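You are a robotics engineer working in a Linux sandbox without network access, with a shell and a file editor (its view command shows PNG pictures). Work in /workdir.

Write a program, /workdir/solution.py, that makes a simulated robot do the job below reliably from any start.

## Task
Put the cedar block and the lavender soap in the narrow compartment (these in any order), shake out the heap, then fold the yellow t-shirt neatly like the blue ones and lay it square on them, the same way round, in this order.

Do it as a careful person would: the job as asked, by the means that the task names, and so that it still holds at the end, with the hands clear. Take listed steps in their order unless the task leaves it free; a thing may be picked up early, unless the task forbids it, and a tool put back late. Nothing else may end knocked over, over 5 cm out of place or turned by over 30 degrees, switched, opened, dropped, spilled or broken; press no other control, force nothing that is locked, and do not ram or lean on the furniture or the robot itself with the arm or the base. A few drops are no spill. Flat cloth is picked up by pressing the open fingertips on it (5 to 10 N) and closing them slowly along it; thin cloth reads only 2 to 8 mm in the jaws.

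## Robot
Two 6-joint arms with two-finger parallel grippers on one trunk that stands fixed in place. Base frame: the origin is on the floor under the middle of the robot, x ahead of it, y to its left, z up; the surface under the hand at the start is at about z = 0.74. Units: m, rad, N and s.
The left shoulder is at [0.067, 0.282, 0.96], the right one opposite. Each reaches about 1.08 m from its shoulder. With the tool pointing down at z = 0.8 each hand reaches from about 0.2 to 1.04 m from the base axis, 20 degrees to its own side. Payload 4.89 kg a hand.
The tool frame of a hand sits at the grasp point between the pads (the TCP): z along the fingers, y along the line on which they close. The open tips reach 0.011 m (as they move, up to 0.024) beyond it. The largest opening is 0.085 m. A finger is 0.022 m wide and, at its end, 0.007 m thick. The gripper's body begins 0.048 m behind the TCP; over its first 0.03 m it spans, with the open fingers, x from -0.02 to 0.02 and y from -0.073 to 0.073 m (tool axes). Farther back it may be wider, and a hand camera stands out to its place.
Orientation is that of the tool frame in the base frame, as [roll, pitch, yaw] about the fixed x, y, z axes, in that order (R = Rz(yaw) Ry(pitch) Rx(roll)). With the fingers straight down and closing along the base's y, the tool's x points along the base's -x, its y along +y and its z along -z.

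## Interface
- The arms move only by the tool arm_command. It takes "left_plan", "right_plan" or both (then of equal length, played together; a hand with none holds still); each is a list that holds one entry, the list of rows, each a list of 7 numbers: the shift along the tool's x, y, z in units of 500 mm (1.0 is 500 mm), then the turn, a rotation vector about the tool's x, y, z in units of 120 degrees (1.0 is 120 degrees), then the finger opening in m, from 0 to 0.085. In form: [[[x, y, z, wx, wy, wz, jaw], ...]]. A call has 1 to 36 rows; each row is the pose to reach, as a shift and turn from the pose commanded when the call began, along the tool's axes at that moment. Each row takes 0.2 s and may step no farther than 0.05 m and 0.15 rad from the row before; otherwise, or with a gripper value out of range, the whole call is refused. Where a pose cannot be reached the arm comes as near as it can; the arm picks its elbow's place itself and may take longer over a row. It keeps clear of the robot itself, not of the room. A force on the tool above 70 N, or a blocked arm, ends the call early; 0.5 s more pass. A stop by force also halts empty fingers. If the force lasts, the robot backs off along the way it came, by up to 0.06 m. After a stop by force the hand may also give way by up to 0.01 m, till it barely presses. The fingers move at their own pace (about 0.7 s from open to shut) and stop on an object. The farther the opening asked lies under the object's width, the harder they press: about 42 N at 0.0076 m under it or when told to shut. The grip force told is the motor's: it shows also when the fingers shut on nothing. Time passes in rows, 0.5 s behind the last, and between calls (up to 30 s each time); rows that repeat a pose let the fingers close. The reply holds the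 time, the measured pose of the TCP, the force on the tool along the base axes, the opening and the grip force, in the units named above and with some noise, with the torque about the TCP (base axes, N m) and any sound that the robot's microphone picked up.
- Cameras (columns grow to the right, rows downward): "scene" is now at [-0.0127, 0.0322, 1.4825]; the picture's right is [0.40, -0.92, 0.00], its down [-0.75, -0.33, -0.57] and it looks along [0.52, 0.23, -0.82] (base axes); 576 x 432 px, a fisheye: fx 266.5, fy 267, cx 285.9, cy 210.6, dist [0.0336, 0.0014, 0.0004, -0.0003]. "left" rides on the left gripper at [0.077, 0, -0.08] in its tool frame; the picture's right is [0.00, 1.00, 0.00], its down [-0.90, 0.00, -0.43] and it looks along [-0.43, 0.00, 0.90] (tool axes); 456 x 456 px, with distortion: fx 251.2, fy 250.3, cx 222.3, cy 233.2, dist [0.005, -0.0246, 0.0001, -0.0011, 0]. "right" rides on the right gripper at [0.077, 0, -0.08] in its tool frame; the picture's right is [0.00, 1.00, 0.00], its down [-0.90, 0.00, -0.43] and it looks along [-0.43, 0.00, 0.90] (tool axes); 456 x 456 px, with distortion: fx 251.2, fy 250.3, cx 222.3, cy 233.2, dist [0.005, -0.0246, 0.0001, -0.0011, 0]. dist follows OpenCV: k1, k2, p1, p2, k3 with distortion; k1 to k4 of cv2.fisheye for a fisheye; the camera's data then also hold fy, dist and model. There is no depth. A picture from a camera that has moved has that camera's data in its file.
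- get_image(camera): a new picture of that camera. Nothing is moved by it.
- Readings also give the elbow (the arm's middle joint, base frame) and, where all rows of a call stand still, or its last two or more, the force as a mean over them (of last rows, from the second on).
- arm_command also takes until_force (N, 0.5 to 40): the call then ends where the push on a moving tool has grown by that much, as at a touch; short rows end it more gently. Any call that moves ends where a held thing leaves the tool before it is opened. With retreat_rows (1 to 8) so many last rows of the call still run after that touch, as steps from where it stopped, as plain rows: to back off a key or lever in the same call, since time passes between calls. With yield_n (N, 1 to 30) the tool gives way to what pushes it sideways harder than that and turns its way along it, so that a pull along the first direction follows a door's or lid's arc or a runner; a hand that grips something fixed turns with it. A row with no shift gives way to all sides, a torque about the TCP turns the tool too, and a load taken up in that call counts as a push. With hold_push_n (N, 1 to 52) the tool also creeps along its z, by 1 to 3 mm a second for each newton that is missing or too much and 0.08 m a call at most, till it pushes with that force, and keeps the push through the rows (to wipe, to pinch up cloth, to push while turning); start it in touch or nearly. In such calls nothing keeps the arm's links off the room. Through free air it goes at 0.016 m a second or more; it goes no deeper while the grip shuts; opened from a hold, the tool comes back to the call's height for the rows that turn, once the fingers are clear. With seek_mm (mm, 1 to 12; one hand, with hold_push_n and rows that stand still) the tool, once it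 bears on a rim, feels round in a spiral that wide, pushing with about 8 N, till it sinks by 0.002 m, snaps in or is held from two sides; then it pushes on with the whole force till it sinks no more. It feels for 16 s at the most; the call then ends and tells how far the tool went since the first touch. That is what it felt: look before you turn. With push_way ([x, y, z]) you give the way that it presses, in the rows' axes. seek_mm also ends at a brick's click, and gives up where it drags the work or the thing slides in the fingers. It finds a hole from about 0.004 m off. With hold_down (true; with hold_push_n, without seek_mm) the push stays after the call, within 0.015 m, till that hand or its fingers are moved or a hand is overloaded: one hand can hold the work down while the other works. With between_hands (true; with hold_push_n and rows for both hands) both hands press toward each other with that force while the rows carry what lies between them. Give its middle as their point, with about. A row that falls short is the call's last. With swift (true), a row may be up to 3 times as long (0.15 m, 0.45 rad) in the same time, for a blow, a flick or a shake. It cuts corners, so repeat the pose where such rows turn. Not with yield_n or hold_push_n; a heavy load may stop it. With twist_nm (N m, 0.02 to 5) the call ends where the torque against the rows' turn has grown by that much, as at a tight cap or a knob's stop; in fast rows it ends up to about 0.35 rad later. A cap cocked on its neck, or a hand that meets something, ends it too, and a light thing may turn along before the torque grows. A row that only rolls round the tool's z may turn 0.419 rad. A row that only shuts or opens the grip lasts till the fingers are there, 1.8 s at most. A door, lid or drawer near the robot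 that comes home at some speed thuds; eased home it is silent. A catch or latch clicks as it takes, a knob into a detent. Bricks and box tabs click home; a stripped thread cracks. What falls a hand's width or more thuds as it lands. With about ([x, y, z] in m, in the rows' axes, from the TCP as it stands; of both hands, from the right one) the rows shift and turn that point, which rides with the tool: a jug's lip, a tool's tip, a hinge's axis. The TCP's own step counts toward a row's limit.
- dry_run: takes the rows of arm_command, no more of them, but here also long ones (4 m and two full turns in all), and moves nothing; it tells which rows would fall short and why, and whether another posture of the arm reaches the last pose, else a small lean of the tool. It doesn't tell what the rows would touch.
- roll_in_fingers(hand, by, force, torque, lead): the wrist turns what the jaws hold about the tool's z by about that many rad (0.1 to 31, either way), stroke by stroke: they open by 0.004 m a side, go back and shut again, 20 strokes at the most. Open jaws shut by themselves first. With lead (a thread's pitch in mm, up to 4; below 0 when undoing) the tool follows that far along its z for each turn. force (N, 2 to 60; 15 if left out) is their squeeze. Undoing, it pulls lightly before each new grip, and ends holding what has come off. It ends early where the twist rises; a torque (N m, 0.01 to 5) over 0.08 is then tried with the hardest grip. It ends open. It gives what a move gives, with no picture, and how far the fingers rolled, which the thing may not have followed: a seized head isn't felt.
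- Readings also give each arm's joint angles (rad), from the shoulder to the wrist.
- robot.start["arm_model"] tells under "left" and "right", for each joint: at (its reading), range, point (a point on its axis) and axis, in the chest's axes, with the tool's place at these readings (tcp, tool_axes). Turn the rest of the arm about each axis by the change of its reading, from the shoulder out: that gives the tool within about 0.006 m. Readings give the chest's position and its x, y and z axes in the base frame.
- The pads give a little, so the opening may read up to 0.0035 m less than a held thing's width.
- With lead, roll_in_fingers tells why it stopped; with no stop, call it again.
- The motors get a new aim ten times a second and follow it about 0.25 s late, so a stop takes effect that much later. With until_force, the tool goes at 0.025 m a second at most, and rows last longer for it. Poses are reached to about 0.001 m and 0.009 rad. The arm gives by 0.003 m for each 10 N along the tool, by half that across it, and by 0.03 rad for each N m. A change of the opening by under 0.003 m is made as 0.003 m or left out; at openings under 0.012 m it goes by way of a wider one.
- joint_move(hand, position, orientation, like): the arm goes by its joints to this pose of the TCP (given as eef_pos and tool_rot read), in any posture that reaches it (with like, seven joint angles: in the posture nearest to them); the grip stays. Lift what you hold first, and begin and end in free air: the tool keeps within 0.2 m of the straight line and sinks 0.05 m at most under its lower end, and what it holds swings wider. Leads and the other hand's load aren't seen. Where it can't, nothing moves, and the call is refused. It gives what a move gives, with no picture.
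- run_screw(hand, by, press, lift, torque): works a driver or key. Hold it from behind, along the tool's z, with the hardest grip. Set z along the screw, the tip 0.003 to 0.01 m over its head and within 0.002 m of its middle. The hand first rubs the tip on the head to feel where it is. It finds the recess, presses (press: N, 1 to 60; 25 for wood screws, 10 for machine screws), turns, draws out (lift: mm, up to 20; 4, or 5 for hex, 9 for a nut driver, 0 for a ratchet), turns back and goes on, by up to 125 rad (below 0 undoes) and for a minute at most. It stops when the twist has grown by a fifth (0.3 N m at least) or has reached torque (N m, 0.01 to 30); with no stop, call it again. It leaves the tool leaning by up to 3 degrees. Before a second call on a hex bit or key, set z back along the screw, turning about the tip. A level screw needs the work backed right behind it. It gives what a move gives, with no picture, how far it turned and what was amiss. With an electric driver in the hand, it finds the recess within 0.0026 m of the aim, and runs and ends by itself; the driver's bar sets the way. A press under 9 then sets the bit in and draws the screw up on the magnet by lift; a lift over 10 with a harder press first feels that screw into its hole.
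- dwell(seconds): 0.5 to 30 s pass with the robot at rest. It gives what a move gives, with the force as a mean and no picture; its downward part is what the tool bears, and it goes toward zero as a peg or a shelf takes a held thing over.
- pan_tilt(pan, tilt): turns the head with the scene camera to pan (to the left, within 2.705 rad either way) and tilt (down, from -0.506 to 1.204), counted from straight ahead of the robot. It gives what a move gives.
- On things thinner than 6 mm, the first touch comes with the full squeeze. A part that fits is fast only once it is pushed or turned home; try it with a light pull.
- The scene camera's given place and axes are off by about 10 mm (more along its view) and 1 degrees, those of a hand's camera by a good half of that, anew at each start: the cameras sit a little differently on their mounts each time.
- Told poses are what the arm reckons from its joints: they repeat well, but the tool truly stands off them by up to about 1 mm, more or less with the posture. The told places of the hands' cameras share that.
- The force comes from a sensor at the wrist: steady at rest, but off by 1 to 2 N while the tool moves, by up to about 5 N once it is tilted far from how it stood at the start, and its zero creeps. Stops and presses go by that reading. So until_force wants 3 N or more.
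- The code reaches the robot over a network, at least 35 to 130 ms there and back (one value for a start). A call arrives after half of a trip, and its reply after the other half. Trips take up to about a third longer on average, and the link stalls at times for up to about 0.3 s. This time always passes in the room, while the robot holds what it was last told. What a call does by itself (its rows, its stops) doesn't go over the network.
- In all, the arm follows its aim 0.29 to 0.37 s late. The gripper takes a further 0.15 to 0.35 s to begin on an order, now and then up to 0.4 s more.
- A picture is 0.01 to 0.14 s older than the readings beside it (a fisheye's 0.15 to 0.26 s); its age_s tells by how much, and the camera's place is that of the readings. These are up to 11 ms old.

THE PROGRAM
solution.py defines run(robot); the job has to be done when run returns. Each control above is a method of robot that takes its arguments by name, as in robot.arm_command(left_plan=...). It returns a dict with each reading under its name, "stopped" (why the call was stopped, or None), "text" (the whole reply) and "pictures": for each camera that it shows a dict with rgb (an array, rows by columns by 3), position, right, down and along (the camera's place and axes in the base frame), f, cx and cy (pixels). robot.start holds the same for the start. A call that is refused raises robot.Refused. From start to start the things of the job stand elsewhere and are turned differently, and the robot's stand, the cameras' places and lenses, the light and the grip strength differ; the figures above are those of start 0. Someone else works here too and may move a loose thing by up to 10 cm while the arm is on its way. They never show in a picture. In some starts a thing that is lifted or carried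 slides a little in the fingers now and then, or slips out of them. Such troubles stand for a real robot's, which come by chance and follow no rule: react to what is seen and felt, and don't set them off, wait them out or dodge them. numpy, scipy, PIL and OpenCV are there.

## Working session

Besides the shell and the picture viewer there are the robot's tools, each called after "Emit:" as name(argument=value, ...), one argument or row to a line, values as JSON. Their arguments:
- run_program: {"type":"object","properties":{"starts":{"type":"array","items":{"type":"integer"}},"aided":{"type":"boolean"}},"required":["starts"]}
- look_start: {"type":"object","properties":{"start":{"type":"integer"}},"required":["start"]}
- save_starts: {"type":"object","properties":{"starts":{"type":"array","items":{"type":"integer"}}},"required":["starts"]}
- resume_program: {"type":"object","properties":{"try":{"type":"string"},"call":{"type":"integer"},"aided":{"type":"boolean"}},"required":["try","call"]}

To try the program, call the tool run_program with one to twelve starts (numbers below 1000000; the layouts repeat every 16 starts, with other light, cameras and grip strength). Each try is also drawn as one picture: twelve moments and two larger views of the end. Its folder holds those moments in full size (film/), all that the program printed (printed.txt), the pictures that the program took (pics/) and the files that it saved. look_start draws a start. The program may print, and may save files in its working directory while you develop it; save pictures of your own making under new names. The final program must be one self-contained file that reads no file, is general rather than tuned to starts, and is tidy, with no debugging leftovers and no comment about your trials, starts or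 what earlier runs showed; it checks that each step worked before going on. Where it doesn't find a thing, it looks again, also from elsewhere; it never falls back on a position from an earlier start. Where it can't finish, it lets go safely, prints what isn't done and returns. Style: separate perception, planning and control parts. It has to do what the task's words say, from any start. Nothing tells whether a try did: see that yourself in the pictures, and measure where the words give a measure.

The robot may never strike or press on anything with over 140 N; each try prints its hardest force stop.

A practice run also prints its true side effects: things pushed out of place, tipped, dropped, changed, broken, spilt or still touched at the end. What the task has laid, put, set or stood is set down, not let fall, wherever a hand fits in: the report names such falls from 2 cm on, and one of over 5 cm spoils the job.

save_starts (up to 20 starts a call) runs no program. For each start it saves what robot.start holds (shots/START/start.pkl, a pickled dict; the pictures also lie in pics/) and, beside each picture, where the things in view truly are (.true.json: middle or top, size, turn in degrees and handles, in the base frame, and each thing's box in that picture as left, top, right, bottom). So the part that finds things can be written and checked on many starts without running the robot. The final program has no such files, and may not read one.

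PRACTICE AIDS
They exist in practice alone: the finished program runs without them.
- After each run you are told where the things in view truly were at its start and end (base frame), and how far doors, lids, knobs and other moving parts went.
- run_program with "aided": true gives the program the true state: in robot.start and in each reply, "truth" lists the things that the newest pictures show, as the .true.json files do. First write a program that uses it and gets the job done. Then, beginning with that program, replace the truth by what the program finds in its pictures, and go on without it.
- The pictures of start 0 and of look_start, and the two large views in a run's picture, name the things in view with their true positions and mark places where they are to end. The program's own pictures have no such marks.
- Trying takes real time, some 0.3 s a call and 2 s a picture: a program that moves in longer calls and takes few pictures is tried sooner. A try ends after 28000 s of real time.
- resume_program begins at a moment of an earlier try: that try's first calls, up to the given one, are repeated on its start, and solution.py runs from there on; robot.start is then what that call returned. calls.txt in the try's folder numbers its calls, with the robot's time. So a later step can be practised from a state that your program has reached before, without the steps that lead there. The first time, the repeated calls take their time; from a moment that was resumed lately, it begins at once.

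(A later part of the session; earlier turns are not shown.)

```bash
cd /workdir/src; wc -l *.py; cat e_job.py
```

```text
   97 a_head.py
  371 b_see.py
  484 c_plan.py
  131 d_ctl.py
  260 e_job.py
   68 hook.py
    2 variants.py
 1413 total
# ---------------------------------------------------------------------------------------------
# The job
# ---------------------------------------------------------------------------------------------

BLOCKS = ("lavender soap", "cedar block")


class Job:
    def __init__(self, robot):
        self.arms = Arms(robot)
        self.pictures = robot.start["pictures"]
        self.mount = np.zeros(6)
        self.scene = None
        self.heap = None
        self.blocks = {}

    def attempt(self, step, *arguments, tries=TRIES):
        """Runs a step, which looks afresh each time, until it goes through without trouble."""
        for _ in range(tries):
            try:
                return step(*arguments)
            except Trouble as trouble:
                last = trouble
                print("Trying again:", trouble)
                self.arms.let_go(self.scene)
        raise last

    # Looking

    def snap(self, point, height, twist=0.0, back=0.0):
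        self.arms.travel({"left": viewpoint(point, height, twist, back), "right": PARKED["right"]})
        return self.arms.picture("left")

    def look(self, point, height, twist=0.0, back=0.0):
        return View(self.snap(point, height, twist, back), self.mount)

    def seek(self, what, finder, point, height):
        """Looks at a point, and from other sides too, until the finder gives something."""
        for higher, twist in ((0, 0), (0.04, -0.9), (0.08, 0.9)):
            found = finder(self.look(point, height + higher, twist))
            if found is not None:
                return found
        raise Trouble(f"{what} cannot be seen")

    def survey(self):
        """Calibrates the left camera and finds the pile, the tray and the table's edge."""
        rough = find_roughly(View(self.pictures["scene"]))
        for pan in (0.0, -0.4, 0.4):
            if rough is None:
                self.arms.travel(PARKED)
                self.arms.turn_head(pan, 0.75)
                rough = find_roughly(View(self.arms.picture("scene")))
        if rough is None:
            raise Trouble("the heap and the pile cannot be seen")
        heap, pile = rough
        between = (heap + pile) / 2
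        stations = [(between, 0.46, 0.3, 0.05), (between, 0.3, 0, 0.22), (heap, 0.36, -1.2, 0.1), (heap, 0.4, 0.9, 0.1),
                    (pile, 0.37, 1.2, 0), (pile, 0.46, 0, 0), (pile, 0.37, -1.2, 0)]
        self.mount = calibrate([self.pictures["left"]] + [self.snap(*station) for station in stations])
        pile = self.see_pile(pile)
        tray, compartment = self.seek("the tray", lambda view: find_tray(view, pile), pile.origin, 0.37)
        edge = self.seek("the table's edge", lambda view: find_table_edge(view, tray), tray.at(-0.36, -0.14), 0.44)
        self.scene = Scene(pile, tray, compartment, edge)

    def see_pile(self, near):
        return self.seek("the blue pile", lambda view: find_pile(view, near), near, 0.37)

    def see_shirt(self, y, height=0.46):
        """The shirt on the table, seen from over a point so far from the table's edge."""
        def finder(view):
            shirt = find_shirt([view], self.scene)
            return shirt and (shirt, view)
        return self.seek("the yellow t-shirt", finder, self.scene.edge.at(-0.39, y), height)

    # The blocks

    def locate_blocks(self, wanted):
        """Looks over the table and the tray for the blocks, until the wanted one is found."""
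        tray = self.scene.tray
        for x, y in ((-0.25, -0.08), (-0.04, -0.1), (-0.38, 0.02), (-0.2, 0.16)):
            view = self.look(tray.at(x, y), 0.34)
            if self.heap is None:
                self.heap = find_shirt([view], self.scene)
            found = {name: find_block(view, name, self.scene, tray.at(x, y), 0.22) for name in BLOCKS}
            self.blocks.update({name: block for name, block in found.items() if block})
            if found[wanted]:
                return
        raise Trouble(f"the {wanted} cannot be seen")

    def measure_block(self, name):
        """Measures a block from straight above."""
        for _ in range(TRIES):
            expected = self.blocks[name].origin
            view = self.look(expected, 0.24, 0.6)
            found = {other: find_block(view, other, self.scene, expected, 0.14) for other in BLOCKS}
            self.blocks.update({other: block for other, block in found.items() if block})
            if not found[name]:
                self.locate_blocks(name)
            elif np.linalg.norm(found[name].origin - expected) < 0.03:
                break
        return self.blocks[name]

    def grip_block(self, name, grip):
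        arms, block = self.arms, self.blocks[name]
        arms.move({"left": grip.aim._replace(tip=grip.aim.tip + 0.11 * UP)},
                  {"left": grip.aim._replace(tip=grip.aim.tip + 0.05 * UP)})
        seen = find_block(View(arms.picture("left"), self.mount), name, self.scene, block.origin, 0.14)
        if seen and np.linalg.norm(seen.origin - block.origin) > 0.006:
            self.blocks[name] = seen
            raise Trouble(f"the {name} has moved")
        if arms.sink("left", grip.aim.tip[2]) > 0.004:
            raise Trouble(f"a finger met something beside the {name}")
        arms.set_jaws({"left": grip.width - 0.015})
        if abs(arms.gap("left") - grip.width) > 0.006:
            arms.set_jaws({"left": grip.aim.opening})
            raise Trouble(f"the fingers did not close on the {name} alone")

    def set_block_down(self, name, grip, place):
        """Carries the held block to its place and lets go of it there, unless it lands on something."""
        arms, floor = self.arms, self.scene.floor_at(place.origin)
        arms.move(*carry_block(grip, arms.aims()["left"].tip, place, self.scene), step=0.035)
        if arms.sink("left", floor - 0.003) > 0.018:
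            return False
        arms.set_jaws({"left": grip.aim.opening})
        arms.move({"left": Aim(arms.aims()["left"].tip + 0.1 * UP)})
        self.blocks[name] = place
        return True

    def stow_block(self, name):
        """Puts a block in the compartment, by way of a free spot if its ends cannot be gripped."""
        scene = self.scene
        for _ in range(TRIES):
            block = self.measure_block(name)
            neighbours = [other for key, other in self.blocks.items() if key != name]
            others = neighbours + ([self.heap] if self.heap else [])
            ends, sides = (block_grip(block, scene, others, lengthwise) for lengthwise in (True, False))
            if in_compartment(block, scene) and (leaves_room(block, scene) or ends.room < 0.002):
                return
            grip = ends if ends.room > min(0.002, sides.room) else sides
            self.grip_block(name, grip)
            places = [free_slot(scene, neighbours)] * (grip is ends) + [free_spot(block, scene, others)]
            if not any(self.set_block_down(name, grip, place) for place in places):
                raise Trouble(f"there is no room to set the {name} down")
        raise Trouble(f"the {name} does not go into the compartment")

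    def stow_blocks(self):
        for name in BLOCKS * 2:
            if name not in self.blocks:
                self.attempt(self.locate_blocks, name)
            if not in_compartment(self.blocks[name], self.scene):
                self.attempt(self.stow_block, name, tries=2 * TRIES)

    # The shirt

    def shake_out_heap(self):
        """Shakes the heap out by its sleeves and lays it face down, its collar part folded back."""
        arms = self.arms
        middle = self.see_shirt(0.24, 0.42)[0].middle
        heap = find_shirt([self.look(middle, 0.36, -1.0, 0.12), self.look(middle, 0.36)], self.scene)
        if heap is None:
            raise Trouble("the heap cannot be seen")
        arms.pinch(pinch_aims(sleeve_pinches(heap), self.scene.tray))
        gathered, slack, taut = (hang_by_sleeves(arms.aims(), span) for span in (0.3, 0.37, SLEEVE_SPAN))
        arms.carry([shifted(arms.aims(), 0.08 * UP - 0.02 * BASE.ex), gathered, slack])
        arms.carry(shake(slack, 0.08), swift=True)
        arms.carry([taut] + lay_from_sleeves(taut, self.scene.tray))
        arms.release(0.03, -0.02 * BASE.ex + 0.02 * UP)

    def shake_out_by_side(self, collar_folded):
        """Shakes the shirt by its near side and lays it flat along the table's edge."""
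        arms, edge = self.arms, self.scene.edge
        shirt = self.see_shirt(0.2, 0.48)[0]
        if shirt.area < 0.07:
            raise Trouble("the shirt has not come open")
        arms.pinch(pinch_aims(side_pinches(shirt, edge, collar_folded), self.scene.tray))
        axes = side_axes(edge, collar_folded)
        hanging = hang_by_side(axes, edge)
        arms.carry([shifted(arms.aims(), 0.08 * UP), hanging])
        arms.carry(shake(hanging, 0.1), swift=True)
        arms.carry(lay_from_side(axes, edge))
        arms.release(0.045, -0.02 * edge.ey + 0.008 * UP)

    def lies_flat(self):
        shirt, view = self.see_shirt(0.2)
        outline = Outline(shirt, self.scene.edge)
        return (outline.neck is not None and outline.length > 0.38 and outline.width(0.12) > 0.27
                and not print_showing(view, shirt))

    def smooth_shoulders(self):
        """Lifts the upper half by the shoulders and draws it down taut, with the sleeves spread."""
        arms, edge = self.arms, self.scene.edge
        outline = Outline(self.see_shirt(0.2)[0], edge)
        grips, line = shoulder_grips(outline, (-SMOOTH_AT, SMOOTH_AT), 0.022, 0.034)
        lifted, lay = smooth_from_shoulders(outline, line, edge)
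        arms.pinch(grips)
        arms.carry([shifted(arms.aims(), 0.03 * UP), lifted])
        arms.carry(shake(lifted, 0.05, 2), swift=True)
        arms.carry(lay)
        arms.release(0.03, 0.02 * outline.frame.ex + 0.004 * UP)

    def shake_out(self):
        self.arms.turn_head(0.05, 0.7)
        self.attempt(self.shake_out_heap)
        for count in range(TRIES):
            self.attempt(self.shake_out_by_side, count == 0)
            if self.lies_flat():
                return SMOOTH and self.attempt(self.smooth_shoulders)
        raise Trouble("the shirt does not lie flat")

    def fold_side(self, side):
        """Folds the near (-1) or the far (1) side, with its sleeve, onto the back."""
        arms, edge = self.arms, self.scene.edge
        outline = Outline(self.see_shirt(0.2 if side < 0 else 0.15, 0.44)[0], edge, max(side, 0))
        pinches, places = flap_pinches(outline, side)
        grips = pinch_aims(pinches, self.scene.tray)
        frame = fold_line_on_edge(outline, edge) if side < 0 else outline.frame
        draw, over = fold_flap(grips, places, frame, side)
        arms.pinch(grips)
        arms.carry([shifted(arms.aims(), 0.015 * UP)] + draw, step=0.025)
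        arms.carry(over)
        arms.release(0.04, -side * FLAP_SWEEP * frame.ey + 0.008 * UP)

    def fold_sides(self):
        for side in (-1, 1):
            self.attempt(self.fold_side, side)

    def lay_strip(self):
        arms, pile = self.arms, self.scene.pile
        strip = Strip(Outline(self.see_shirt(0.13, 0.42)[0], self.scene.edge))
        arms.pinch(strip.grips)
        arms.carry(strip.hang(pile))
        arms.carry(strip.lay_lower_half(pile))
        arms.carry(strip.lay_upper_half(pile))
        arms.release(0.04, 0.035 * pile.ey)

    def stack(self):
        self.scene = self.scene._replace(pile=self.attempt(self.see_pile, self.scene.pile.origin))
        self.attempt(self.lay_strip)
        pile = self.scene.pile
        packet = self.seek("the folded t-shirt", lambda view: find_packet(view, pile), pile.origin, 0.4)
        x, y = pile.local(packet.outline).T
        print("Edges:", np.round([x.min(), x.max(), y.min(), y.max()], 3))
        self.arms.travel(PARKED)


def run(robot):
    job = Job(robot)
    steps = [("find the things", lambda: job.attempt(job.survey)),
             ("put the block and the soap in the narrow compartment", job.stow_blocks),
             ("shake out the heap", job.shake_out),
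             ("fold the t-shirt's sides", job.fold_sides),
             ("lay it folded and square on the pile", job.stack)]
    for index, (_, step) in enumerate(steps):
        try:
            step()
        except Trouble as trouble:
            job.arms.let_go(job.scene)
            print(f"Stopped: {trouble}. Not done:", "; ".join(name for name, _ in steps[index:]))
            return
    print("Done.")
```

```bash
cd /workdir/src; cat c_plan.py
```

```text
# ---------------------------------------------------------------------------------------------
# Planning: the arms
# ---------------------------------------------------------------------------------------------

# An aim places a hand by the point where its shut fingertips meet; None keeps a value as it is.
# A leg of a move maps hands to their aims.
Aim = namedtuple("Aim", "tip axes opening", defaults=(None, None, None))

TIP = 0.024             # from the TCP to the shut fingertips
OPEN = 0.085
CAMERA = np.array([0.077, 0.0, -0.08 - TIP])    # from the fingertips, in tool axes
ARM_BASE = {"left": np.array([0.06, 0.42, 0.96]), "right": np.array([0.06, -0.42, 0.96])}
SIDE = {"left": 1, "right": -1}
UPPER_ARM, FOREARM = 0.425, 0.392
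STRETCH = 0.811         # the most that the two are asked to span
ROLL = 2.85             # the most that the last joint is asked to turn


def tool(heading, tilt=0.0):
    """Fingers down and closing across the heading, the camera behind; tilt swings the tips ahead."""
    return turn(heading * UP) @ turn([0.0, -tilt, 0.0]) @ np.diag([-1.0, 1.0, -1.0])


def leaned(axes, toward, angle):
    """The axes with the gripper's body leaned toward a level direction."""
    return turn(unit(np.cross(UP, toward)) * angle) @ axes


def outward(hand, point):
    return unit(at_height(point - ARM_BASE[hand], 0.0))


PARKED = {hand: Aim(np.array([0.45, 0.5 * SIDE[hand], 0.98]), tool(0.0)) for hand in HANDS}


def arm_posture(hand, tip, axes):
    """The heading of the arm's plane, and the three wrist joints from the hand backward."""
    last = tip - (TIP + 0.242) * axes[:, 2]
    offset = last - ARM_BASE[hand]
    swing = heading_of(offset) + SIDE[hand] * np.arcsin(min(1.0, 0.134 / np.hypot(*offset[:2])))
    normal = level(swing + np.pi / 2)
    middle = last - 0.1 * unit(np.cross(axes[:, 2], normal))
    return swing, (last, middle, middle + SIDE[hand] * 0.134 * normal)


def stretch(hand, tip, axes):
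    return np.linalg.norm(arm_posture(hand, tip, axes)[1][2] - ARM_BASE[hand])


def within_reach(hand, tip, axes, limit=STRETCH, most=1.2):
    """The axes leaned back toward the arm's base as little as it takes to reach the point."""
    options = (leaned(axes, -outward(hand, tip), angle) for angle in np.arange(0, most, 0.008))
    shortest = (np.inf, axes)
    for option in options:
        needed = stretch(hand, tip, option)
        if needed <= limit:
            return option
        shortest = min(shortest, (needed, option), key=lambda entry: entry[0])
    return shortest[1]


def farthest(hand, start, end, axes):
    """The point nearest to the end of a line that the hand reaches with a moderate lean."""
    for share in np.arange(1, 0, -0.02):
        tip = start + share * (end - start)
        if stretch(hand, tip, within_reach(hand, tip, axes, 0.805, 0.95)) <= 0.805:
            return tip
    return start


def lean_and_heading(hand, aim):
    """Splits an aim's axes into a lean and a heading that does not wind the last joint past its stop."""
    pivot = np.cross(aim.axes[:, 2], UP)
    lean = pivot * np.arccos(np.clip(-aim.axes[2, 2], -1, 1)) / max(np.linalg.norm(pivot), 1e-9)
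    swing = arm_posture(hand, aim.tip, aim.axes)[0]
    return lean, swing + wrap(heading_of(-(turn(-lean) @ aim.axes)[:, 0]) - swing)


def blend(hand, start, end, share):
    (lean, heading), (end_lean, end_heading) = (lean_and_heading(hand, aim) for aim in (start, end))
    axes = turn(lean + share * (end_lean - lean)) @ tool(heading + share * (end_heading - heading))
    return Aim(start.tip + share * (end.tip - start.tip), axes, start.opening + share * (end.opening - start.opening))


def elbow(hand, wrist):
    span = np.clip(np.linalg.norm(wrist - ARM_BASE[hand]), 0.1, STRETCH)
    along = unit(wrist - ARM_BASE[hand])
    ahead = (span ** 2 + UPPER_ARM ** 2 - FOREARM ** 2) / (2 * span)
    return ARM_BASE[hand] + ahead * along + np.sqrt(UPPER_ARM ** 2 - ahead ** 2) * unit(UP - along[2] * along)


def spheres(hand, aim):
    """Centres and radii of balls that cover the fingers, gripper, camera, wrist and forearm."""
    jaw = aim.opening / 2
    local = [(0, side * y, z, radius) for side in (-1, 1)
             for y, z, radius in ((jaw + 0.008, -0.045, 0.015), (0.027 + 0.4 * jaw, -0.09, 0.03))]
    local += [(0, 0, z, 0.043) for z in (-0.13, -0.175, -0.22)] + [(*CAMERA - 0.008 * UP, 0.032)]
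    local = np.array(local)
    last, middle, first = arm_posture(hand, aim.tip, aim.axes)[1]
    arm = [last, (last + middle) / 2, middle, (middle + first) / 2, *np.linspace(first, elbow(hand, first), 7)]
    radii = np.r_[local[:, 3], [0.046] * 3, [0.06] * 2, [0.05] * 6]
    return np.vstack([aim.tip + local[:, :3] @ aim.axes.T, arm]), radii


def room_between(left, right):
    """The least gap between two sets of balls."""
    return (np.linalg.norm(left[0][:, None] - right[0], axis=2) - left[1][:, None] - right[1]).min()


def steps_between(start, end, step, most_turn):
    """Rows from one pair of aims to another, in steps no longer than these."""
    count = max(max(np.linalg.norm(end[hand].tip - start[hand].tip) / step,
                    angle_between(end[hand].axes, start[hand].axes) / most_turn) for hand in HANDS)
    shares = np.linspace(0, 1, int(count - 1e-6) + 2)[1:]
    return [{hand: blend(hand, start[hand], end[hand], share) for hand in HANDS} for share in shares]


def rows_through(start, legs, step, swift=False):
    """For both hands, the rows of aims that pass through the legs in step, leaned into reach."""
    step, most_turn = np.array([step, 0.13]) * (3 if swift else 1)
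    rows, asked = [start], start
    for leg in legs:
        goal = {hand: Aim(*(old if new is None else new for old, new in zip(asked[hand], leg.get(hand, Aim()))))
                for hand in HANDS}
        for row in steps_between(asked, goal, step, most_turn):
            row = {hand: aim._replace(axes=within_reach(hand, aim.tip, aim.axes)) for hand, aim in row.items()}
            rows += steps_between(rows[-1], row, 1.01 * step, 1.08 * most_turn)
        asked = goal
    return rows[1:]


def hands_clear(rows):
    return all(room_between(*(spheres(hand, row[hand]) for hand in HANDS)) > 0 for row in rows)


def viewpoint(point, height, twist=0.0, back=0.0):
    """The left hand's aim that shows a point of the table from as nearly above as it can."""
    away = outward("left", point)
    for distance in np.arange(back, 0.6, 0.01):
        axes = leaned(tool(heading_of(away) + twist, -0.275), -away, np.arctan2(distance, height))
        tip = at_height(point, TABLE + height) - away * distance - axes @ CAMERA
        if stretch("left", tip, axes) < 0.8:
            break
    return Aim(tip, axes, OPEN)


def over_table(point, axes, opening, height):
    """The aim that holds the lower edge of the open fingertips so high over a point."""
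    low_side = axes[:, 0] * -np.sign(axes[2, 0])
    shortfall = 0.013 * (opening / OPEN) ** 2
    tip = at_height(point, TABLE + height) + shortfall * axes[:, 2]
    tip -= 0.011 * low_side * (0.6 * min(1.0, abs(low_side[2]) / 0.2) * (1 - UP) + UP)
    return Aim(tip, axes, opening)


# A pinch closes across its heading; flipped, with the camera ahead, it costs flip_cost.
Pinch = namedtuple("Pinch", "point heading opening flip_cost", defaults=(0.5,))


def pinch_options(hand, pinch, tray):
    """Ways to hold the hand for a pinch with both fingertips level, best first."""
    options = []
    for flip, twist, tilt in itertools.product((0, 1), np.arange(-0.8, 0.81, 0.1), np.arange(-0.8, 0.81, 0.05)):
        heading = pinch.heading + twist + flip * np.pi
        aim = over_table(pinch.point, tool(heading, tilt), pinch.opening, 0.01)
        roll = wrap(heading - arm_posture(hand, aim.tip, aim.axes)[0])
        if stretch(hand, aim.tip, aim.axes) > 0.803 or abs(roll) > ROLL - 0.3:
            continue
        centres, radii = spheres(hand, aim._replace(tip=aim.tip - 0.01 * UP))
        floor = np.where(tray.distance(centres) < radii, TRAY_RIM, TABLE)
        if np.all(centres[:, 2] - radii > floor + 0.003):
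            cost = (twist / 0.3) ** 2 + (tilt / 0.35) ** 2 + flip * pinch.flip_cost
            options.append((cost, aim, (centres, radii)))
    return sorted(options, key=lambda option: option[0])[:150]


def pinch_aims(pinches, tray):
    """Aims just over the cloth for two pinches, such that the hands keep clear of each other."""
    pairs = itertools.product(*(pinch_options(hand, pinches[hand], tray) for hand in HANDS))
    for left, right in sorted(pairs, key=lambda pair: pair[0][0] + pair[1][0]):
        if room_between(left[2], right[2]) > 0.02:
            return {"left": left[1], "right": right[1]}
    raise Trouble("the hands cannot reach both places on the shirt")


def untwisted(hand, held, heading):
    """Upright axes with this heading or its opposite, whichever is nearer to those of a held aim."""
    own = lean_and_heading(hand, held)[1]
    return tool(own + wrap(heading - own, np.pi))


def shifted(aims, offset):
    return {hand: aim._replace(tip=aim.tip + offset) for hand, aim in aims.items()}


# ---------------------------------------------------------------------------------------------
# Planning: the blocks
# ---------------------------------------------------------------------------------------------

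CARRY_HEIGHT = TRAY_RIM + 0.011     # of a carried block's foot
Grip = namedtuple("Grip", "room aim width offset twist")


def in_compartment(block, scene):
    return scene.compartment.distance(block.corners()).max() < 0.004


def leaves_room(block, scene):
    """Whether a block lies far enough toward an end of the compartment for another to go in."""
    return abs(scene.compartment.local(block.origin)[0]) > 0.035


def room_at(points, block, scene, others):
    """How far points of the table are from the walls and things round a block."""
    if scene.compartment.distance(block.origin) < 0:
        walls = -scene.compartment.distance(points)
    elif scene.tray.distance(block.origin) < 0:
        walls = -scene.tray.distance(points) - TRAY_WALL
    else:
        walls = scene.tray.distance(points)
    return np.min([walls] + [other.distance(points) for other in others], axis=0)


def block_grip(block, scene, others, lengthwise):
    """The grip on a block's ends, or else on its sides, that leaves the fingers most room."""
    jaws = block if lengthwise else block.shifted(0, 0, np.pi / 2)
    width = block.size[0 if lengthwise else 1]
    opening = width + 0.014
    across, along = np.meshgrid(np.linspace(-0.012, 0.012, 5), opening / 2 + np.linspace(0, 0.013, 4))
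    grips = []
    for ahead, aside in itertools.product((0, -0.003, 0.003), (0, -0.004, 0.004) if lengthwise else (0, -0.01, 0.01)):
        fingers = jaws.at(ahead + np.stack([along, -along]), aside + np.stack([across, across]))
        room = room_at(fingers, block, scene, others).min()
        heading = scene.tray.angle + np.pi / 2 + wrap(jaws.angle - scene.tray.angle, np.pi)
        aim = Aim(jaws.at(ahead, aside, scene.floor_at(block.origin) + 0.001), tool(heading), opening)
        grip = Grip(room, aim, width, -aside * jaws.ey, np.pi / 2 if lengthwise else np.pi)
        grips.append((min(room, 0.008) - 0.2 * (abs(ahead) + abs(aside)), grip))
    return max(grips, key=lambda entry: entry[0])[1]


def free_spot(block, scene, others):
    """The nearest place on the table where a block can be gripped any way round."""
    spots = Grid(scene.edge, (-0.42, -0.19), (0.06, 0.16), 0.01).points(TABLE).reshape(-1, 3)
    room = np.min([thing.distance(spots) for thing in [scene.tray, *others]], axis=0)
    spot = spots[np.argmax(10 * np.minimum(room, 0.065) - np.linalg.norm(spots - block.at(), axis=1))]
    return Frame(spot, scene.tray.angle, block.size)


def free_slot(scene, blocks):
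    """The place in the narrow compartment that is farthest from the blocks already in it."""
    slots = scene.compartment.at(np.linspace(0.055, -0.055, 12))
    inside = [block for block in blocks if scene.compartment.distance(block.origin) < 0]
    slot = max(slots, key=lambda slot: min((block.distance(slot) for block in inside), default=0))
    return Frame(slot, scene.tray.angle)


def carry_block(grip, tip, place, scene):
    """Legs that bring the held block over its place, entering the tray along the narrow compartment."""
    axes = tool(place.angle + grip.twist)
    start = at_height(tip, max(CARRY_HEIGHT, tip[2] + 0.011))
    over = at_height(place.origin - axes @ grip.aim.axes.T @ grip.offset, start[2])
    legs = [Aim(start)]
    if scene.tray.distance(start) > 0 > scene.tray.distance(over):
        gate = np.clip(scene.compartment.local(start)[0], -0.2, -0.17)
        legs.append(Aim(scene.compartment.at(gate, 0, CARRY_HEIGHT), axes))
    return [{"left": aim} for aim in legs + [Aim(over, axes)]]


# ---------------------------------------------------------------------------------------------
# Planning: the shirt
# ---------------------------------------------------------------------------------------------

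LAID = TABLE + 0.011    # height of the fingertips when they let go of cloth on the table
SLEEVE_SPAN = 0.43      # between the hands that hold the shirt by its sleeves
SIDE_SPAN = 0.295       # between the hands that hold it by hem and sleeve
SIDE_DROP = 0.13        # of the sleeve below the hem while it is shaken
SIDE_RISE = 0.05
SIDE_LEAD = 0.1
UNTWIST = True
SMOOTH = True
SMOOTH_AT = 0.13
SMOOTH_LIFT = 0.2
FOLD_AT = (0.082, 0.097)    # the side folds' distance from the axis, at the hem and at the shoulders
FLAP_ROLL = 0.6
FLAP_SWEEP = 0.03
CORNER_AT = 0.078
CORNER_OPENING = 0.04
CORNER_DEPTH = 0.026
LAY_ROLL = 0.6
LAY_DRAG = 0.13


def shake(aims, height, strokes=3):
    """Swift legs that toss what hangs from the hands."""
    return [shifted(aims, height * UP), aims] * strokes + [aims] * 2


def sleeve_pinches(heap):
    left, right = heap_ends(heap)
    inward = heading_of(right - left)
    return {"left": Pinch(left, inward + 0.35, 0.034, 9), "right": Pinch(right, inward + np.pi + 0.1, 0.036, 9)}


def hang_by_sleeves(held, span):
    """The leg that holds two ends of the heap so far apart in front of the robot."""
    return {hand: Aim(np.array([0.72, 0.1 + SIDE[hand] * span / 2, 1.1]), untwisted(hand, held[hand], -SIDE[hand]), 0.0)
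            for hand in HANDS}


def lay_from_sleeves(hanging, tray):
    """Legs that carry the hanging shirt out over the table and draw it down flat toward the tray."""
    height, axes = TABLE + 0.3, {hand: hanging[hand].axes for hand in HANDS}
    left = farthest("left", tray.at(-0.28, -0.19, height), tray.at(-0.61, -0.05, height), axes["left"])
    for angle in np.arange(0.0, 1.3, 0.02):
        right = left + SLEEVE_SPAN * level(tray.angle + np.pi / 2 - angle)
        if stretch("right", right, within_reach("right", right, axes["right"], 0.805, 0.95)) <= 0.805:
            break
    out = {hand: Aim(tip, within_reach(hand, tip, axes[hand], 0.805, 0.95), 0.0)
           for hand, tip in zip(HANDS, (left, right))}
    home = {hand: Aim(tray.at(x, y, LAID), axes[hand], 0.0)
            for hand, (x, y) in zip(HANDS, ((-0.28, -0.18), (-0.18, 0.238)))}
    legs = [shifted(out, 0.04 * UP), shifted(out, 0.02 * UP), out, out]
    for share in np.linspace(0, 1, 13)[1:]:
        z = LAID + (height - LAID) * (1 - share) ** 1.3
        legs.append({hand: Aim(at_height(blend(hand, out[hand], home[hand], share ** 1.3).tip, z),
                               blend(hand, out[hand], home[hand], share).axes) for hand in HANDS})
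    return legs


def side_pinches(shirt, edge, collar_folded):
    """Pinches at the near hem corner and on the near sleeve's top edge.

    While the collar part lies folded back over the body, that edge is turned toward the hem.
    """
    corner, armpit = near_side_marks(shirt, level(edge.angle + np.pi / 2 - 0.3 * collar_folded))
    side = Frame(corner, heading_of(armpit - corner))
    upward = -side.ex if collar_folded else side.ex
    sleeve = armpit - 0.035 * side.ey
    lane = shirt.cells[np.abs((shirt.cells - sleeve) @ side.ey) < 0.004]
    if not len(lane):
        raise Trouble("the near sleeve does not show")
    sleeve = sleeve + upward * (((lane - sleeve) @ upward).max() - 0.013)
    heading = side.angle + np.pi
    return {"left": Pinch(side.at(0.03, 0.011), heading, 0.04, 9), "right": Pinch(sleeve, heading, 0.03, 9)}


def side_axes(edge, collar_folded):
    """The hands' axes while they hold the near side. A sleeve that lay turned over is turned back."""
    return {"left": tool(edge.angle + np.pi - 0.58),
            "right": tool(edge.angle + (0.55 if collar_folded and UNTWIST else np.pi - 0.18))}


def hang_by_side(axes, edge):
    """The leg that holds up the near side, the hem higher so that the collar part falls open."""
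    run = np.sqrt(SIDE_SPAN ** 2 - SIDE_DROP ** 2)
    tips = {"left": edge.at(-0.22 - run, 0.02, 1.155 + SIDE_DROP), "right": edge.at(-0.22, 0.02, 1.155)}
    return {hand: Aim(tips[hand], within_reach(hand, tips[hand] + 0.1 * UP, axes[hand], 0.805), 0.0) for hand in HANDS}


def lay_from_side(axes, edge):
    """Legs that carry the shirt out over the table and draw it down flat toward the near edge."""
    x, height = -0.55, TABLE + 0.3
    out = edge.local(farthest("left", edge.at(x, 0.03, height), edge.at(x, 0.41, height), axes["left"]))[1]
    home = max(0.03, out - 0.33)

    def both(y, z, rise, lead):
        run = np.sqrt(SIDE_SPAN ** 2 - rise ** 2 - lead ** 2)
        return {"left": Aim(edge.at(x, y, z), axes["left"]),
                "right": Aim(edge.at(x + run, y + lead, z + rise), axes["right"])}

    # The far sleeve hangs lowest: it must be on its way toward the edge when it meets the table.
    legs = [both(0.1, height + 0.14, SIDE_RISE, 0)]
    legs += [both(out, height + 0.12 * share, SIDE_RISE, SIDE_LEAD * share) for share in (1, 1, 1, 0.75, 0.5, 0.25)]
    skew = np.clip(0.06 - home, 0, 0.02) - 0.02
    return legs + [both(home + (out - home) * aloft, LAID + (height - LAID) * aloft, SIDE_RISE * aloft, skew * (1 - aloft))
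                   for aloft in np.linspace(1, 0, 11)]


def facing(hand, across, roll=0.0):
    """Axes for holding the shoulders: cameras outward, bodies a little apart and rolled toward the back."""
    upright = tool(across + np.pi * (hand == "right"))
    return leaned(leaned(upright, -SIDE[hand] * level(across), 0.1), level(across + np.pi / 2), roll)


def hold_shoulders(middle, across, span, roll=0.0):
    return {hand: Aim(middle - SIDE[hand] * span / 2 * level(across), facing(hand, across, roll)) for hand in HANDS}


def shoulder_grips(outline, lanes, depth, opening):
    """Aims that catch the outline's top edge in two lanes, and the frame of the line between them."""
    points = [outline.frame.at(outline.top(y) - depth + opening / 2, y) for y in lanes]
    line = Frame(np.mean(points, axis=0), heading_of(points[1] - points[0]), (np.linalg.norm(points[1] - points[0]), 0))
    across = outline.frame.angle + np.pi / 2
    return {hand: over_table(point, facing(hand, across), opening, 0.009) for hand, point in zip(HANDS, points)}, line


def smooth_from_shoulders(outline, line, edge):
    """The leg that lifts the upper half by the shoulders, and legs that draw it down taut again."""
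    frame, span = outline.frame, line.size[0] + 0.008
    across = frame.angle + np.pi / 2
    room = -0.185 - edge.local(line.origin)[0]
    goal = frame.local(line.origin)[0] + np.clip(room, 0.015, 0.05)
    legs = [hold_shoulders(frame.at(goal - 0.85 * z, 0, LAID + z), across, span) for z in np.linspace(SMOOTH_LIFT, 0, 8)]
    return legs[0], legs


def fold_at(x):
    return np.interp(x, (0, 0.41), FOLD_AT)


def flap_pinches(outline, side):
    """Pinches on one side's hem and sleeve, and where in the cloth (along, across) they will hold it."""
    out = side * outline.y
    sleeve = out[(out > HALF_BODY + 0.005) & (outline.x > 0.22)]
    sleeve_y = max(0.15, np.percentile(sleeve, 97) - 0.022 if len(sleeve) > 30 else 0)
    lane = outline.x[(outline.x > 0.22) & (np.abs(out - sleeve_y) < 0.01)]
    if not len(lane):
        raise Trouble("a sleeve does not show")
    sleeve_x, heading = np.median(lane) + 0.008, outline.frame.angle + np.pi
    pinches = {"left": Pinch(outline.frame.at(0.035, outline.side(0.04, side) - side * 0.014), heading, 0.04),
               "right": Pinch(outline.frame.at(sleeve_x, side * sleeve_y), heading, 0.045)}
    return pinches, {"left": (0.035, HALF_BODY - 0.014), "right": (sleeve_x, sleeve_y)}


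def fold_line_on_edge(outline, edge):
    """The shirt's axes once it is drawn near, so that its far side comes within reach."""
    return edge.shifted(min(edge.local(outline.frame.origin)[0], -0.165 - outline.length), 0.014 + FOLD_AT[1])


def fold_flap(grips, places, frame, side):
    """Legs that bring one held side to its place in these axes, and legs that then turn it over."""
    inward = -side * frame.ey
    held = {hand: (x, y - abs(grips[hand].axes[:, 1] @ inward) * grips[hand].opening / 2)
            for hand, (x, y) in places.items()}
    draw = [{hand: Aim(frame.at(x, side * y, TABLE + 0.018)) for hand, (x, y) in held.items()}]
    over = []
    for share in np.linspace(0, 1, 9)[1:]:
        leg = {}
        for hand, (x, y) in held.items():
            radius = y - fold_at(x)
            y = fold_at(x) + (radius - 0.008 * share) * np.cos(share * np.pi)
            z = TABLE + 0.016 + 0.008 * share * (hand == "right") + 0.75 * radius * np.sin(share * np.pi)
            rolled = grips[hand]._replace(axes=leaned(untwisted(hand, grips[hand], frame.angle), inward, FLAP_ROLL))
            leg[hand] = Aim(frame.at(x, side * y, z), blend(hand, grips[hand], rolled, share).axes)
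        over.append(leg)
    return draw, over


class Strip:
    """The shirt with both sides folded in, and the way to fold it in two onto the pile.

    The hands take it by its upper corners and let it hang. They draw its lower half over the pile
    from the far end to the near one, and turn the upper half back, which brings the front on top.
    """

    def __init__(self, outline):
        shoulders = outline.length - 0.055
        lanes = [side * min(CORNER_AT, side * outline.side(shoulders, side) - 0.013) for side in (-1, 1)]
        self.grips, self.line = shoulder_grips(outline, lanes, CORNER_DEPTH, CORNER_OPENING)
        self.span = self.line.size[0] + 0.004
        self.off_centre = np.mean(lanes) / 2 + np.mean([outline.side(shoulders, side) for side in (-1, 1)]) / -2
        self.hanging = np.mean([outline.top(y) for y in lanes]) - CORNER_DEPTH

    def over(self, pile, y, height, roll=0.0):
        return hold_shoulders(pile.at(self.off_centre, y, PILE_TOP + height), pile.angle, self.span, roll)

    def hang(self, pile):
        line, height = self.line, PILE_TOP + self.hanging + 0.07
        lifted, over = line.at(0, 0.06, height), pile.at(self.off_centre, pile.size[1] / 2, height)
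        legs = [hold_shoulders(point, line.angle, self.span) for point in (line.at(z=TABLE + 0.04), at_height(lifted, 1.0))]
        legs += [hold_shoulders(lifted + share * (over - lifted), line.angle + share * wrap(pile.angle - line.angle), self.span)
                 for share in np.linspace(0, 1, 15)]
        return legs + legs[-1:] * 5

    def lay_lower_half(self, pile):
        half = pile.size[1] / 2
        path = np.linspace((half, self.hanging + 0.07), (0.38 - self.hanging - half - LAY_DRAG, 0.19), 17)
        return [self.over(pile, y, height) for y, height in path]

    def lay_upper_half(self, pile):
        half = pile.size[1] / 2
        path = [(-0.09, 0.2), (-0.05, 0.205), (-0.01, 0.205), (0.03, 0.198), (0.065, 0.185), (0.1, 0.165),
                (0.13, 0.14), (0.155, 0.11), (0.175, 0.08), (0.188, 0.05), (0.194, 0.024)]
        return [self.over(pile, along - half, height, LAY_ROLL * np.clip(along / 0.194, 0, 1)) for along, height in path]
```

```bash
cd /workdir/src; cat d_ctl.py; cat variants.py; cat hook.py; cat build.sh
```

```text
# ---------------------------------------------------------------------------------------------
# Control
# ---------------------------------------------------------------------------------------------

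class Arms:
    """Moves the hands, and tells by Trouble when a move did not go as asked."""

    def __init__(self, robot):
        self.robot = robot
        self.state = dict(robot.start)
        self.opening = {hand: min(OPEN, self.gap(hand)) for hand in HANDS}

    def gap(self, hand):
        return self.state[hand + "_finger_gap"]

    def aims(self):
        """Where the hands are now."""
        aims = {}
        for hand in HANDS:
            axes = Rotation.from_euler("xyz", self.state[hand + "_tool_rot"]).as_matrix()
            aims[hand] = Aim(self.state[hand + "_eef_pos"] + TIP * axes[:, 2], axes, self.opening[hand])
        return aims

    def picture(self, camera):
        reply = self.robot.get_image(camera=camera)
        self.state.update(reply)
        return reply["pictures"][camera]

    def turn_head(self, pan, tilt):
        self.state.update(self.robot.pan_tilt(pan=pan, tilt=tilt))

    @staticmethod
    def command(now, aim):
        shift = (aim.tip - TIP * aim.axes[:, 2]) - (now.tip - TIP * now.axes[:, 2])
        twist = Rotation.from_matrix(now.axes.T @ aim.axes).as_rotvec()
        return [*map(float, shift @ now.axes / 0.5), *map(float, twist / np.radians(120)),
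                float(np.clip(aim.opening, 0, OPEN))]

    def play(self, rows, hands, **options):
        """Sends rows to the robot; returns why it stopped early, or None."""
        for first in range(0, len(rows), 36):
            now, part = self.aims(), rows[first:first + 36]
            plans = {hand + "_plan": [[self.command(now[hand], row[hand]) for row in part]] for hand in hands}
            try:
                self.state.update(self.robot.arm_command(**plans, **options))
            except self.robot.Refused as refusal:
                raise Trouble(f"a move was refused ({refusal})")
            self.opening.update({hand: part[-1][hand].opening for hand in hands})
            if self.state["stopped"]:
                return self.state["stopped"]
        return None

    def move(self, *legs, step=0.044, swift=False):
        rows = rows_through(self.aims(), legs, step, swift)
        if not hands_clear(rows):
            raise Trouble("the hands would meet")
        hands = [hand for hand in HANDS if any(hand in leg for leg in legs)]
        stopped = self.play(rows, hands, **({"swift": True} if swift else {}))
        if stopped:
            raise Trouble(stopped)
        if any(np.linalg.norm(self.aims()[hand].tip - rows[-1][hand].tip) > 0.025 for hand in hands):
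            raise Trouble("a hand did not get to its place")

    def travel(self, goals):
        """Moves empty hands through free air, one after the other if they would meet."""
        alone = [{hand: aim} for hand, aim in goals.items()]
        for legs in ([goals], alone, alone[::-1]):
            if hands_clear(rows_through(self.aims(), legs, 0.044)):
                return self.move(*legs)
        return self.move(PARKED, goals)

    def sink(self, hand, height, force=6):
        """Lowers a hand until it touches; returns how far above the height it came to rest."""
        now = self.aims()
        rows = rows_through(now, [{hand: Aim(at_height(now[hand].tip, height))}], 0.004)
        stopped = self.play(rows, [hand], until_force=force)
        if stopped and "left the tool" in stopped:
            raise Trouble(stopped)
        return self.aims()[hand].tip[2] - height

    def set_jaws(self, openings):
        self.move({hand: Aim(opening=opening) for hand, opening in openings.items()})

    def pinch(self, grips):
        """Presses both hands' open fingertips on the cloth and closes them along it."""
        apart = unit(at_height(grips["left"].tip - grips["right"].tip, 0.0))
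        self.travel({hand: aim._replace(tip=aim.tip + 0.06 * SIDE[hand] * apart + 0.14 * UP)
                     for hand, aim in grips.items()})
        self.move(shifted(grips, 0.05 * UP), grips)
        stopped = self.play([self.aims()] * 5, HANDS, hold_push_n=7)
        stopped = stopped or self.play([{hand: aim._replace(opening=0.0) for hand, aim in self.aims().items()}],
                                       HANDS, hold_push_n=7)
        if stopped:
            raise Trouble(stopped)
        self.check_hold()

    def check_hold(self):
        for hand in HANDS:
            if self.gap(hand) < 0.0012:
                raise Trouble(f"the {hand} hand holds no cloth")

    def carry(self, legs, **options):
        self.move(*legs, **options)
        self.check_hold()

    def release(self, opening, away):
        """Opens both hands and draws them off the cloth, first along it and then upward."""
        self.move({hand: Aim(aim.tip + 0.004 * UP, None, opening) for hand, aim in self.aims().items()})
        now = self.aims()
        self.move(shifted(now, away), shifted(now, away + 0.08 * UP))

    def let_go(self, scene):
        """Sets down whatever the hands still hold and raises them."""
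        holding = [hand for hand in HANDS if self.state[hand + "_finger_force"] > 5 and self.gap(hand) > 0.001]
        now = self.aims()
        if holding and scene and max(now[hand].tip[2] for hand in holding) > PILE_TOP + 0.08:
            middle = np.mean([now[hand].tip for hand in holding], axis=0)
            over = scene.edge.at(-0.36, 0.22, middle[2]) - middle
            lowest = min(aim.tip[2] for aim in now.values())
            down = over - 0.12 * scene.edge.ey + (TABLE + 0.05 - lowest) * UP
            self.play(rows_through(now, [shifted(now, over), shifted(now, down)], 0.04), HANDS)
        for hand in holding:
            if self.gap(hand) > 0.015:
                self.sink(hand, TABLE)
        now = {hand: aim._replace(opening=min(OPEN, max(self.gap(hand) + 0.012, 0.04)))
               for hand, aim in self.aims().items()}
        raised = {hand: aim._replace(tip=at_height(aim.tip, max(aim.tip[2], 0.92))) for hand, aim in now.items()}
        for leg in (now, raised):
            self.play(rows_through(self.aims(), [leg], 0.04), HANDS)


VARIANTS = {0: dict(UNTWIST=False), 1: dict(SMOOTH=False), 2: dict(CORNER_DEPTH=0.034, CORNER_OPENING=0.046), 3: dict(SIDE_RISE=0.0), 5: dict(SIDE_DROP=0.08, CORNER_DEPTH=0.034, CORNER_OPENING=0.046),
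 6: dict(SMOOTH_LIFT=0.14, LAY_ROLL=0.9), 7: dict(SMOOTH_AT=0.145, FOLD_AT=(0.075, 0.097)), 8: dict(SIDE_RISE=0.0, SMOOTH_LIFT=0.26), 11: dict(UNTWIST=False, FOLD_AT=(0.075, 0.097)), 15: dict(SMOOTH=False, SIDE_RISE=0.0, LAY_ROLL=0.9)}


# ======== development hook (not part of the final program) ========
import time as _time, traceback as _tb, sys as _sys, builtins as _b
np.set_printoptions(precision=3, suppress=True, linewidth=200)
_t0 = _time.time()
def log(*a):
    with open('log.txt', 'a') as f: _b.print(*a, file=f)
def print(*a): log('PRINT', *a); _b.print(*a)
_J = {}
def _wrap(cls, name, after=None, before=None):
    f = getattr(cls, name)
    def g(self, *a, **k):
        if before: before(self, *a, **k)
        r = f(self, *a, **k)
        if after: after(self, r, *a, **k)
        return r
    setattr(cls, name, g)
def _caller():
    return '/'.join(f.name for f in _tb.extract_stack() if hasattr(Job, f.name) and f.name not in ('attempt', '__init__', 'snap', 'look', 'seek'))
def _played(self, r, rows, hands, **o):
    s = self.state; c = _caller()
    if 'survey' in c and not r: return
    extra = [l[:160] for l in s['text'].split('\n') if not l.startswith(('left_', 'right_', 'chest', 'head', 'clock', 'stops so')) and 'allow a turn' not in l and l]
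    log(f"t={s['clock']:.1f} real={_time.time()-_t0:.0f} {c.split('/')[-1]} n={len(rows)}", o, *[f"{h[0]}:{self.aims()[h].tip} F{np.round(s[h+'_wrist_force'],0)} gap {s[h+'_finger_gap']:.4f}" for h in hands], r or '', extra or '')
_wrap(Arms, 'play', _played)
def _shirt(self, r, cam):
    sc = _J['job'].scene
    for t in self.state.get('truth', []):
        if t['name'] == 'yellow t-shirt' and sc and 'stow' not in _caller():
            F = sc.pile if 'stack' in _caller() and sc.tray.distance(np.array(t['centre'])) < 0 else sc.edge
            log('   TRUE', _caller().split('/')[-1], *[np.r_[F.local(np.array(p)), p[2]] for p in t['own_corners'] + [t['neck']]], 'open', t['lies_open'], 'top', t['top_z'], 'corners', *F.local(np.array(t['corners']))); break
_wrap(Arms, 'picture', _shirt)
def _outline(o, r, *a):
    log('   OUTLINE', a[2:], 'hem', a[1].local(o.frame.origin), 'ang %.1f len %.3f area %.4f neck %s' % (np.degrees(wrap(o.frame.angle - a[1].angle)), o.length, o.blob.area, o.neck is not None),
        *[np.array([o.side(x, s) for x in np.arange(0.02, o.length - 0.02, 0.04)]) for s in (-1, 1)])
_wrap(Outline, '__init__', _outline)
_pa = pinch_aims
def pinch_aims(p, tray):
    r = _pa(p, tray); e = _J['job'].scene.edge
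    log('   PINCH', *[f"{h} {e.local(p[h].point)} twist {wrap(lean_and_heading(h, r[h])[1] - p[h].heading):.2f} tilt {np.linalg.norm(lean_and_heading(h, r[h])[0]):.2f}" for h in HANDS]); return r
def _carried(self, r, legs, **o):
    c = _caller()
    if o.get('swift') or 'lay_strip' in c:
        self.picture('scene')
        if 'lay_strip' in c and SIDE_PICS: self.picture('left'); self.picture('right')
SIDE_PICS = True
_wrap(Arms, 'carry', _carried)
def _keep(self, r):
    import pickle
    pickle.dump({'mount': self.mount, **{k: (f.origin, f.angle, f.size) for k, f in self.scene._asdict().items()}}, open('scene.pkl', 'wb'))
_wrap(Job, 'survey', _keep)
_wrap(Job, '__init__', lambda self, r, robot: _J.update(job=self))
_wrap(Job, 'grip_block', None, lambda self, name, g: log('   GRIP', name, self.blocks[name].origin, self.blocks[name].size, 'room %.3f width %.3f' % (g.room, g.width), g.offset))
_run = run
def layout(robot):
    x = np.array(robot.start['left_eef_pos'][:2] + robot.start['right_eef_pos'][:2]) if isinstance(robot.start['left_eef_pos'], list) else np.r_[robot.start['left_eef_pos'][:2], robot.start['right_eef_pos'][:2]]
    heap, pile = find_roughly(View(robot.start['pictures']['scene']))
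    for t in robot.start.get('truth', []):
        if t['name'] == 'wardrobe tray':
            return int(np.argmin(np.linalg.norm(np.array([(0.493,-0.192),(0.459,-0.234),(0.453,-0.233),(0.563,-0.12),(0.636,-0.125),(0.523,-0.163),(0.577,-0.055),(0.569,-0.212),(0.55,-0.017),(0.564,-0.043),(0.488,-0.127),(0.535,-0.153),(0.588,-0.123),(0.629,-0.127),(0.497,-0.123),(0.493,-0.112)]) - t['centre'][:2], axis=1)))
VARIANTS = {}
def run(robot):
    v = VARIANTS.get(layout(robot), {}); globals().update(v); log('VARIANT', v)
    try: _run(robot)
    except Exception:
        log(_tb.format_exc()); _b.print('EXC', _tb.format_exc()[-300:])
    _J['job'].arms.picture('scene')
cd /workdir/src
if [ "$1" = final ]; then cat a_head.py b_see.py c_plan.py d_ctl.py e_job.py > ../solution.py; else cat a_head.py b_see.py c_plan.py d_ctl.py e_job.py hook.py variants.py > ../solution.py; fi
```

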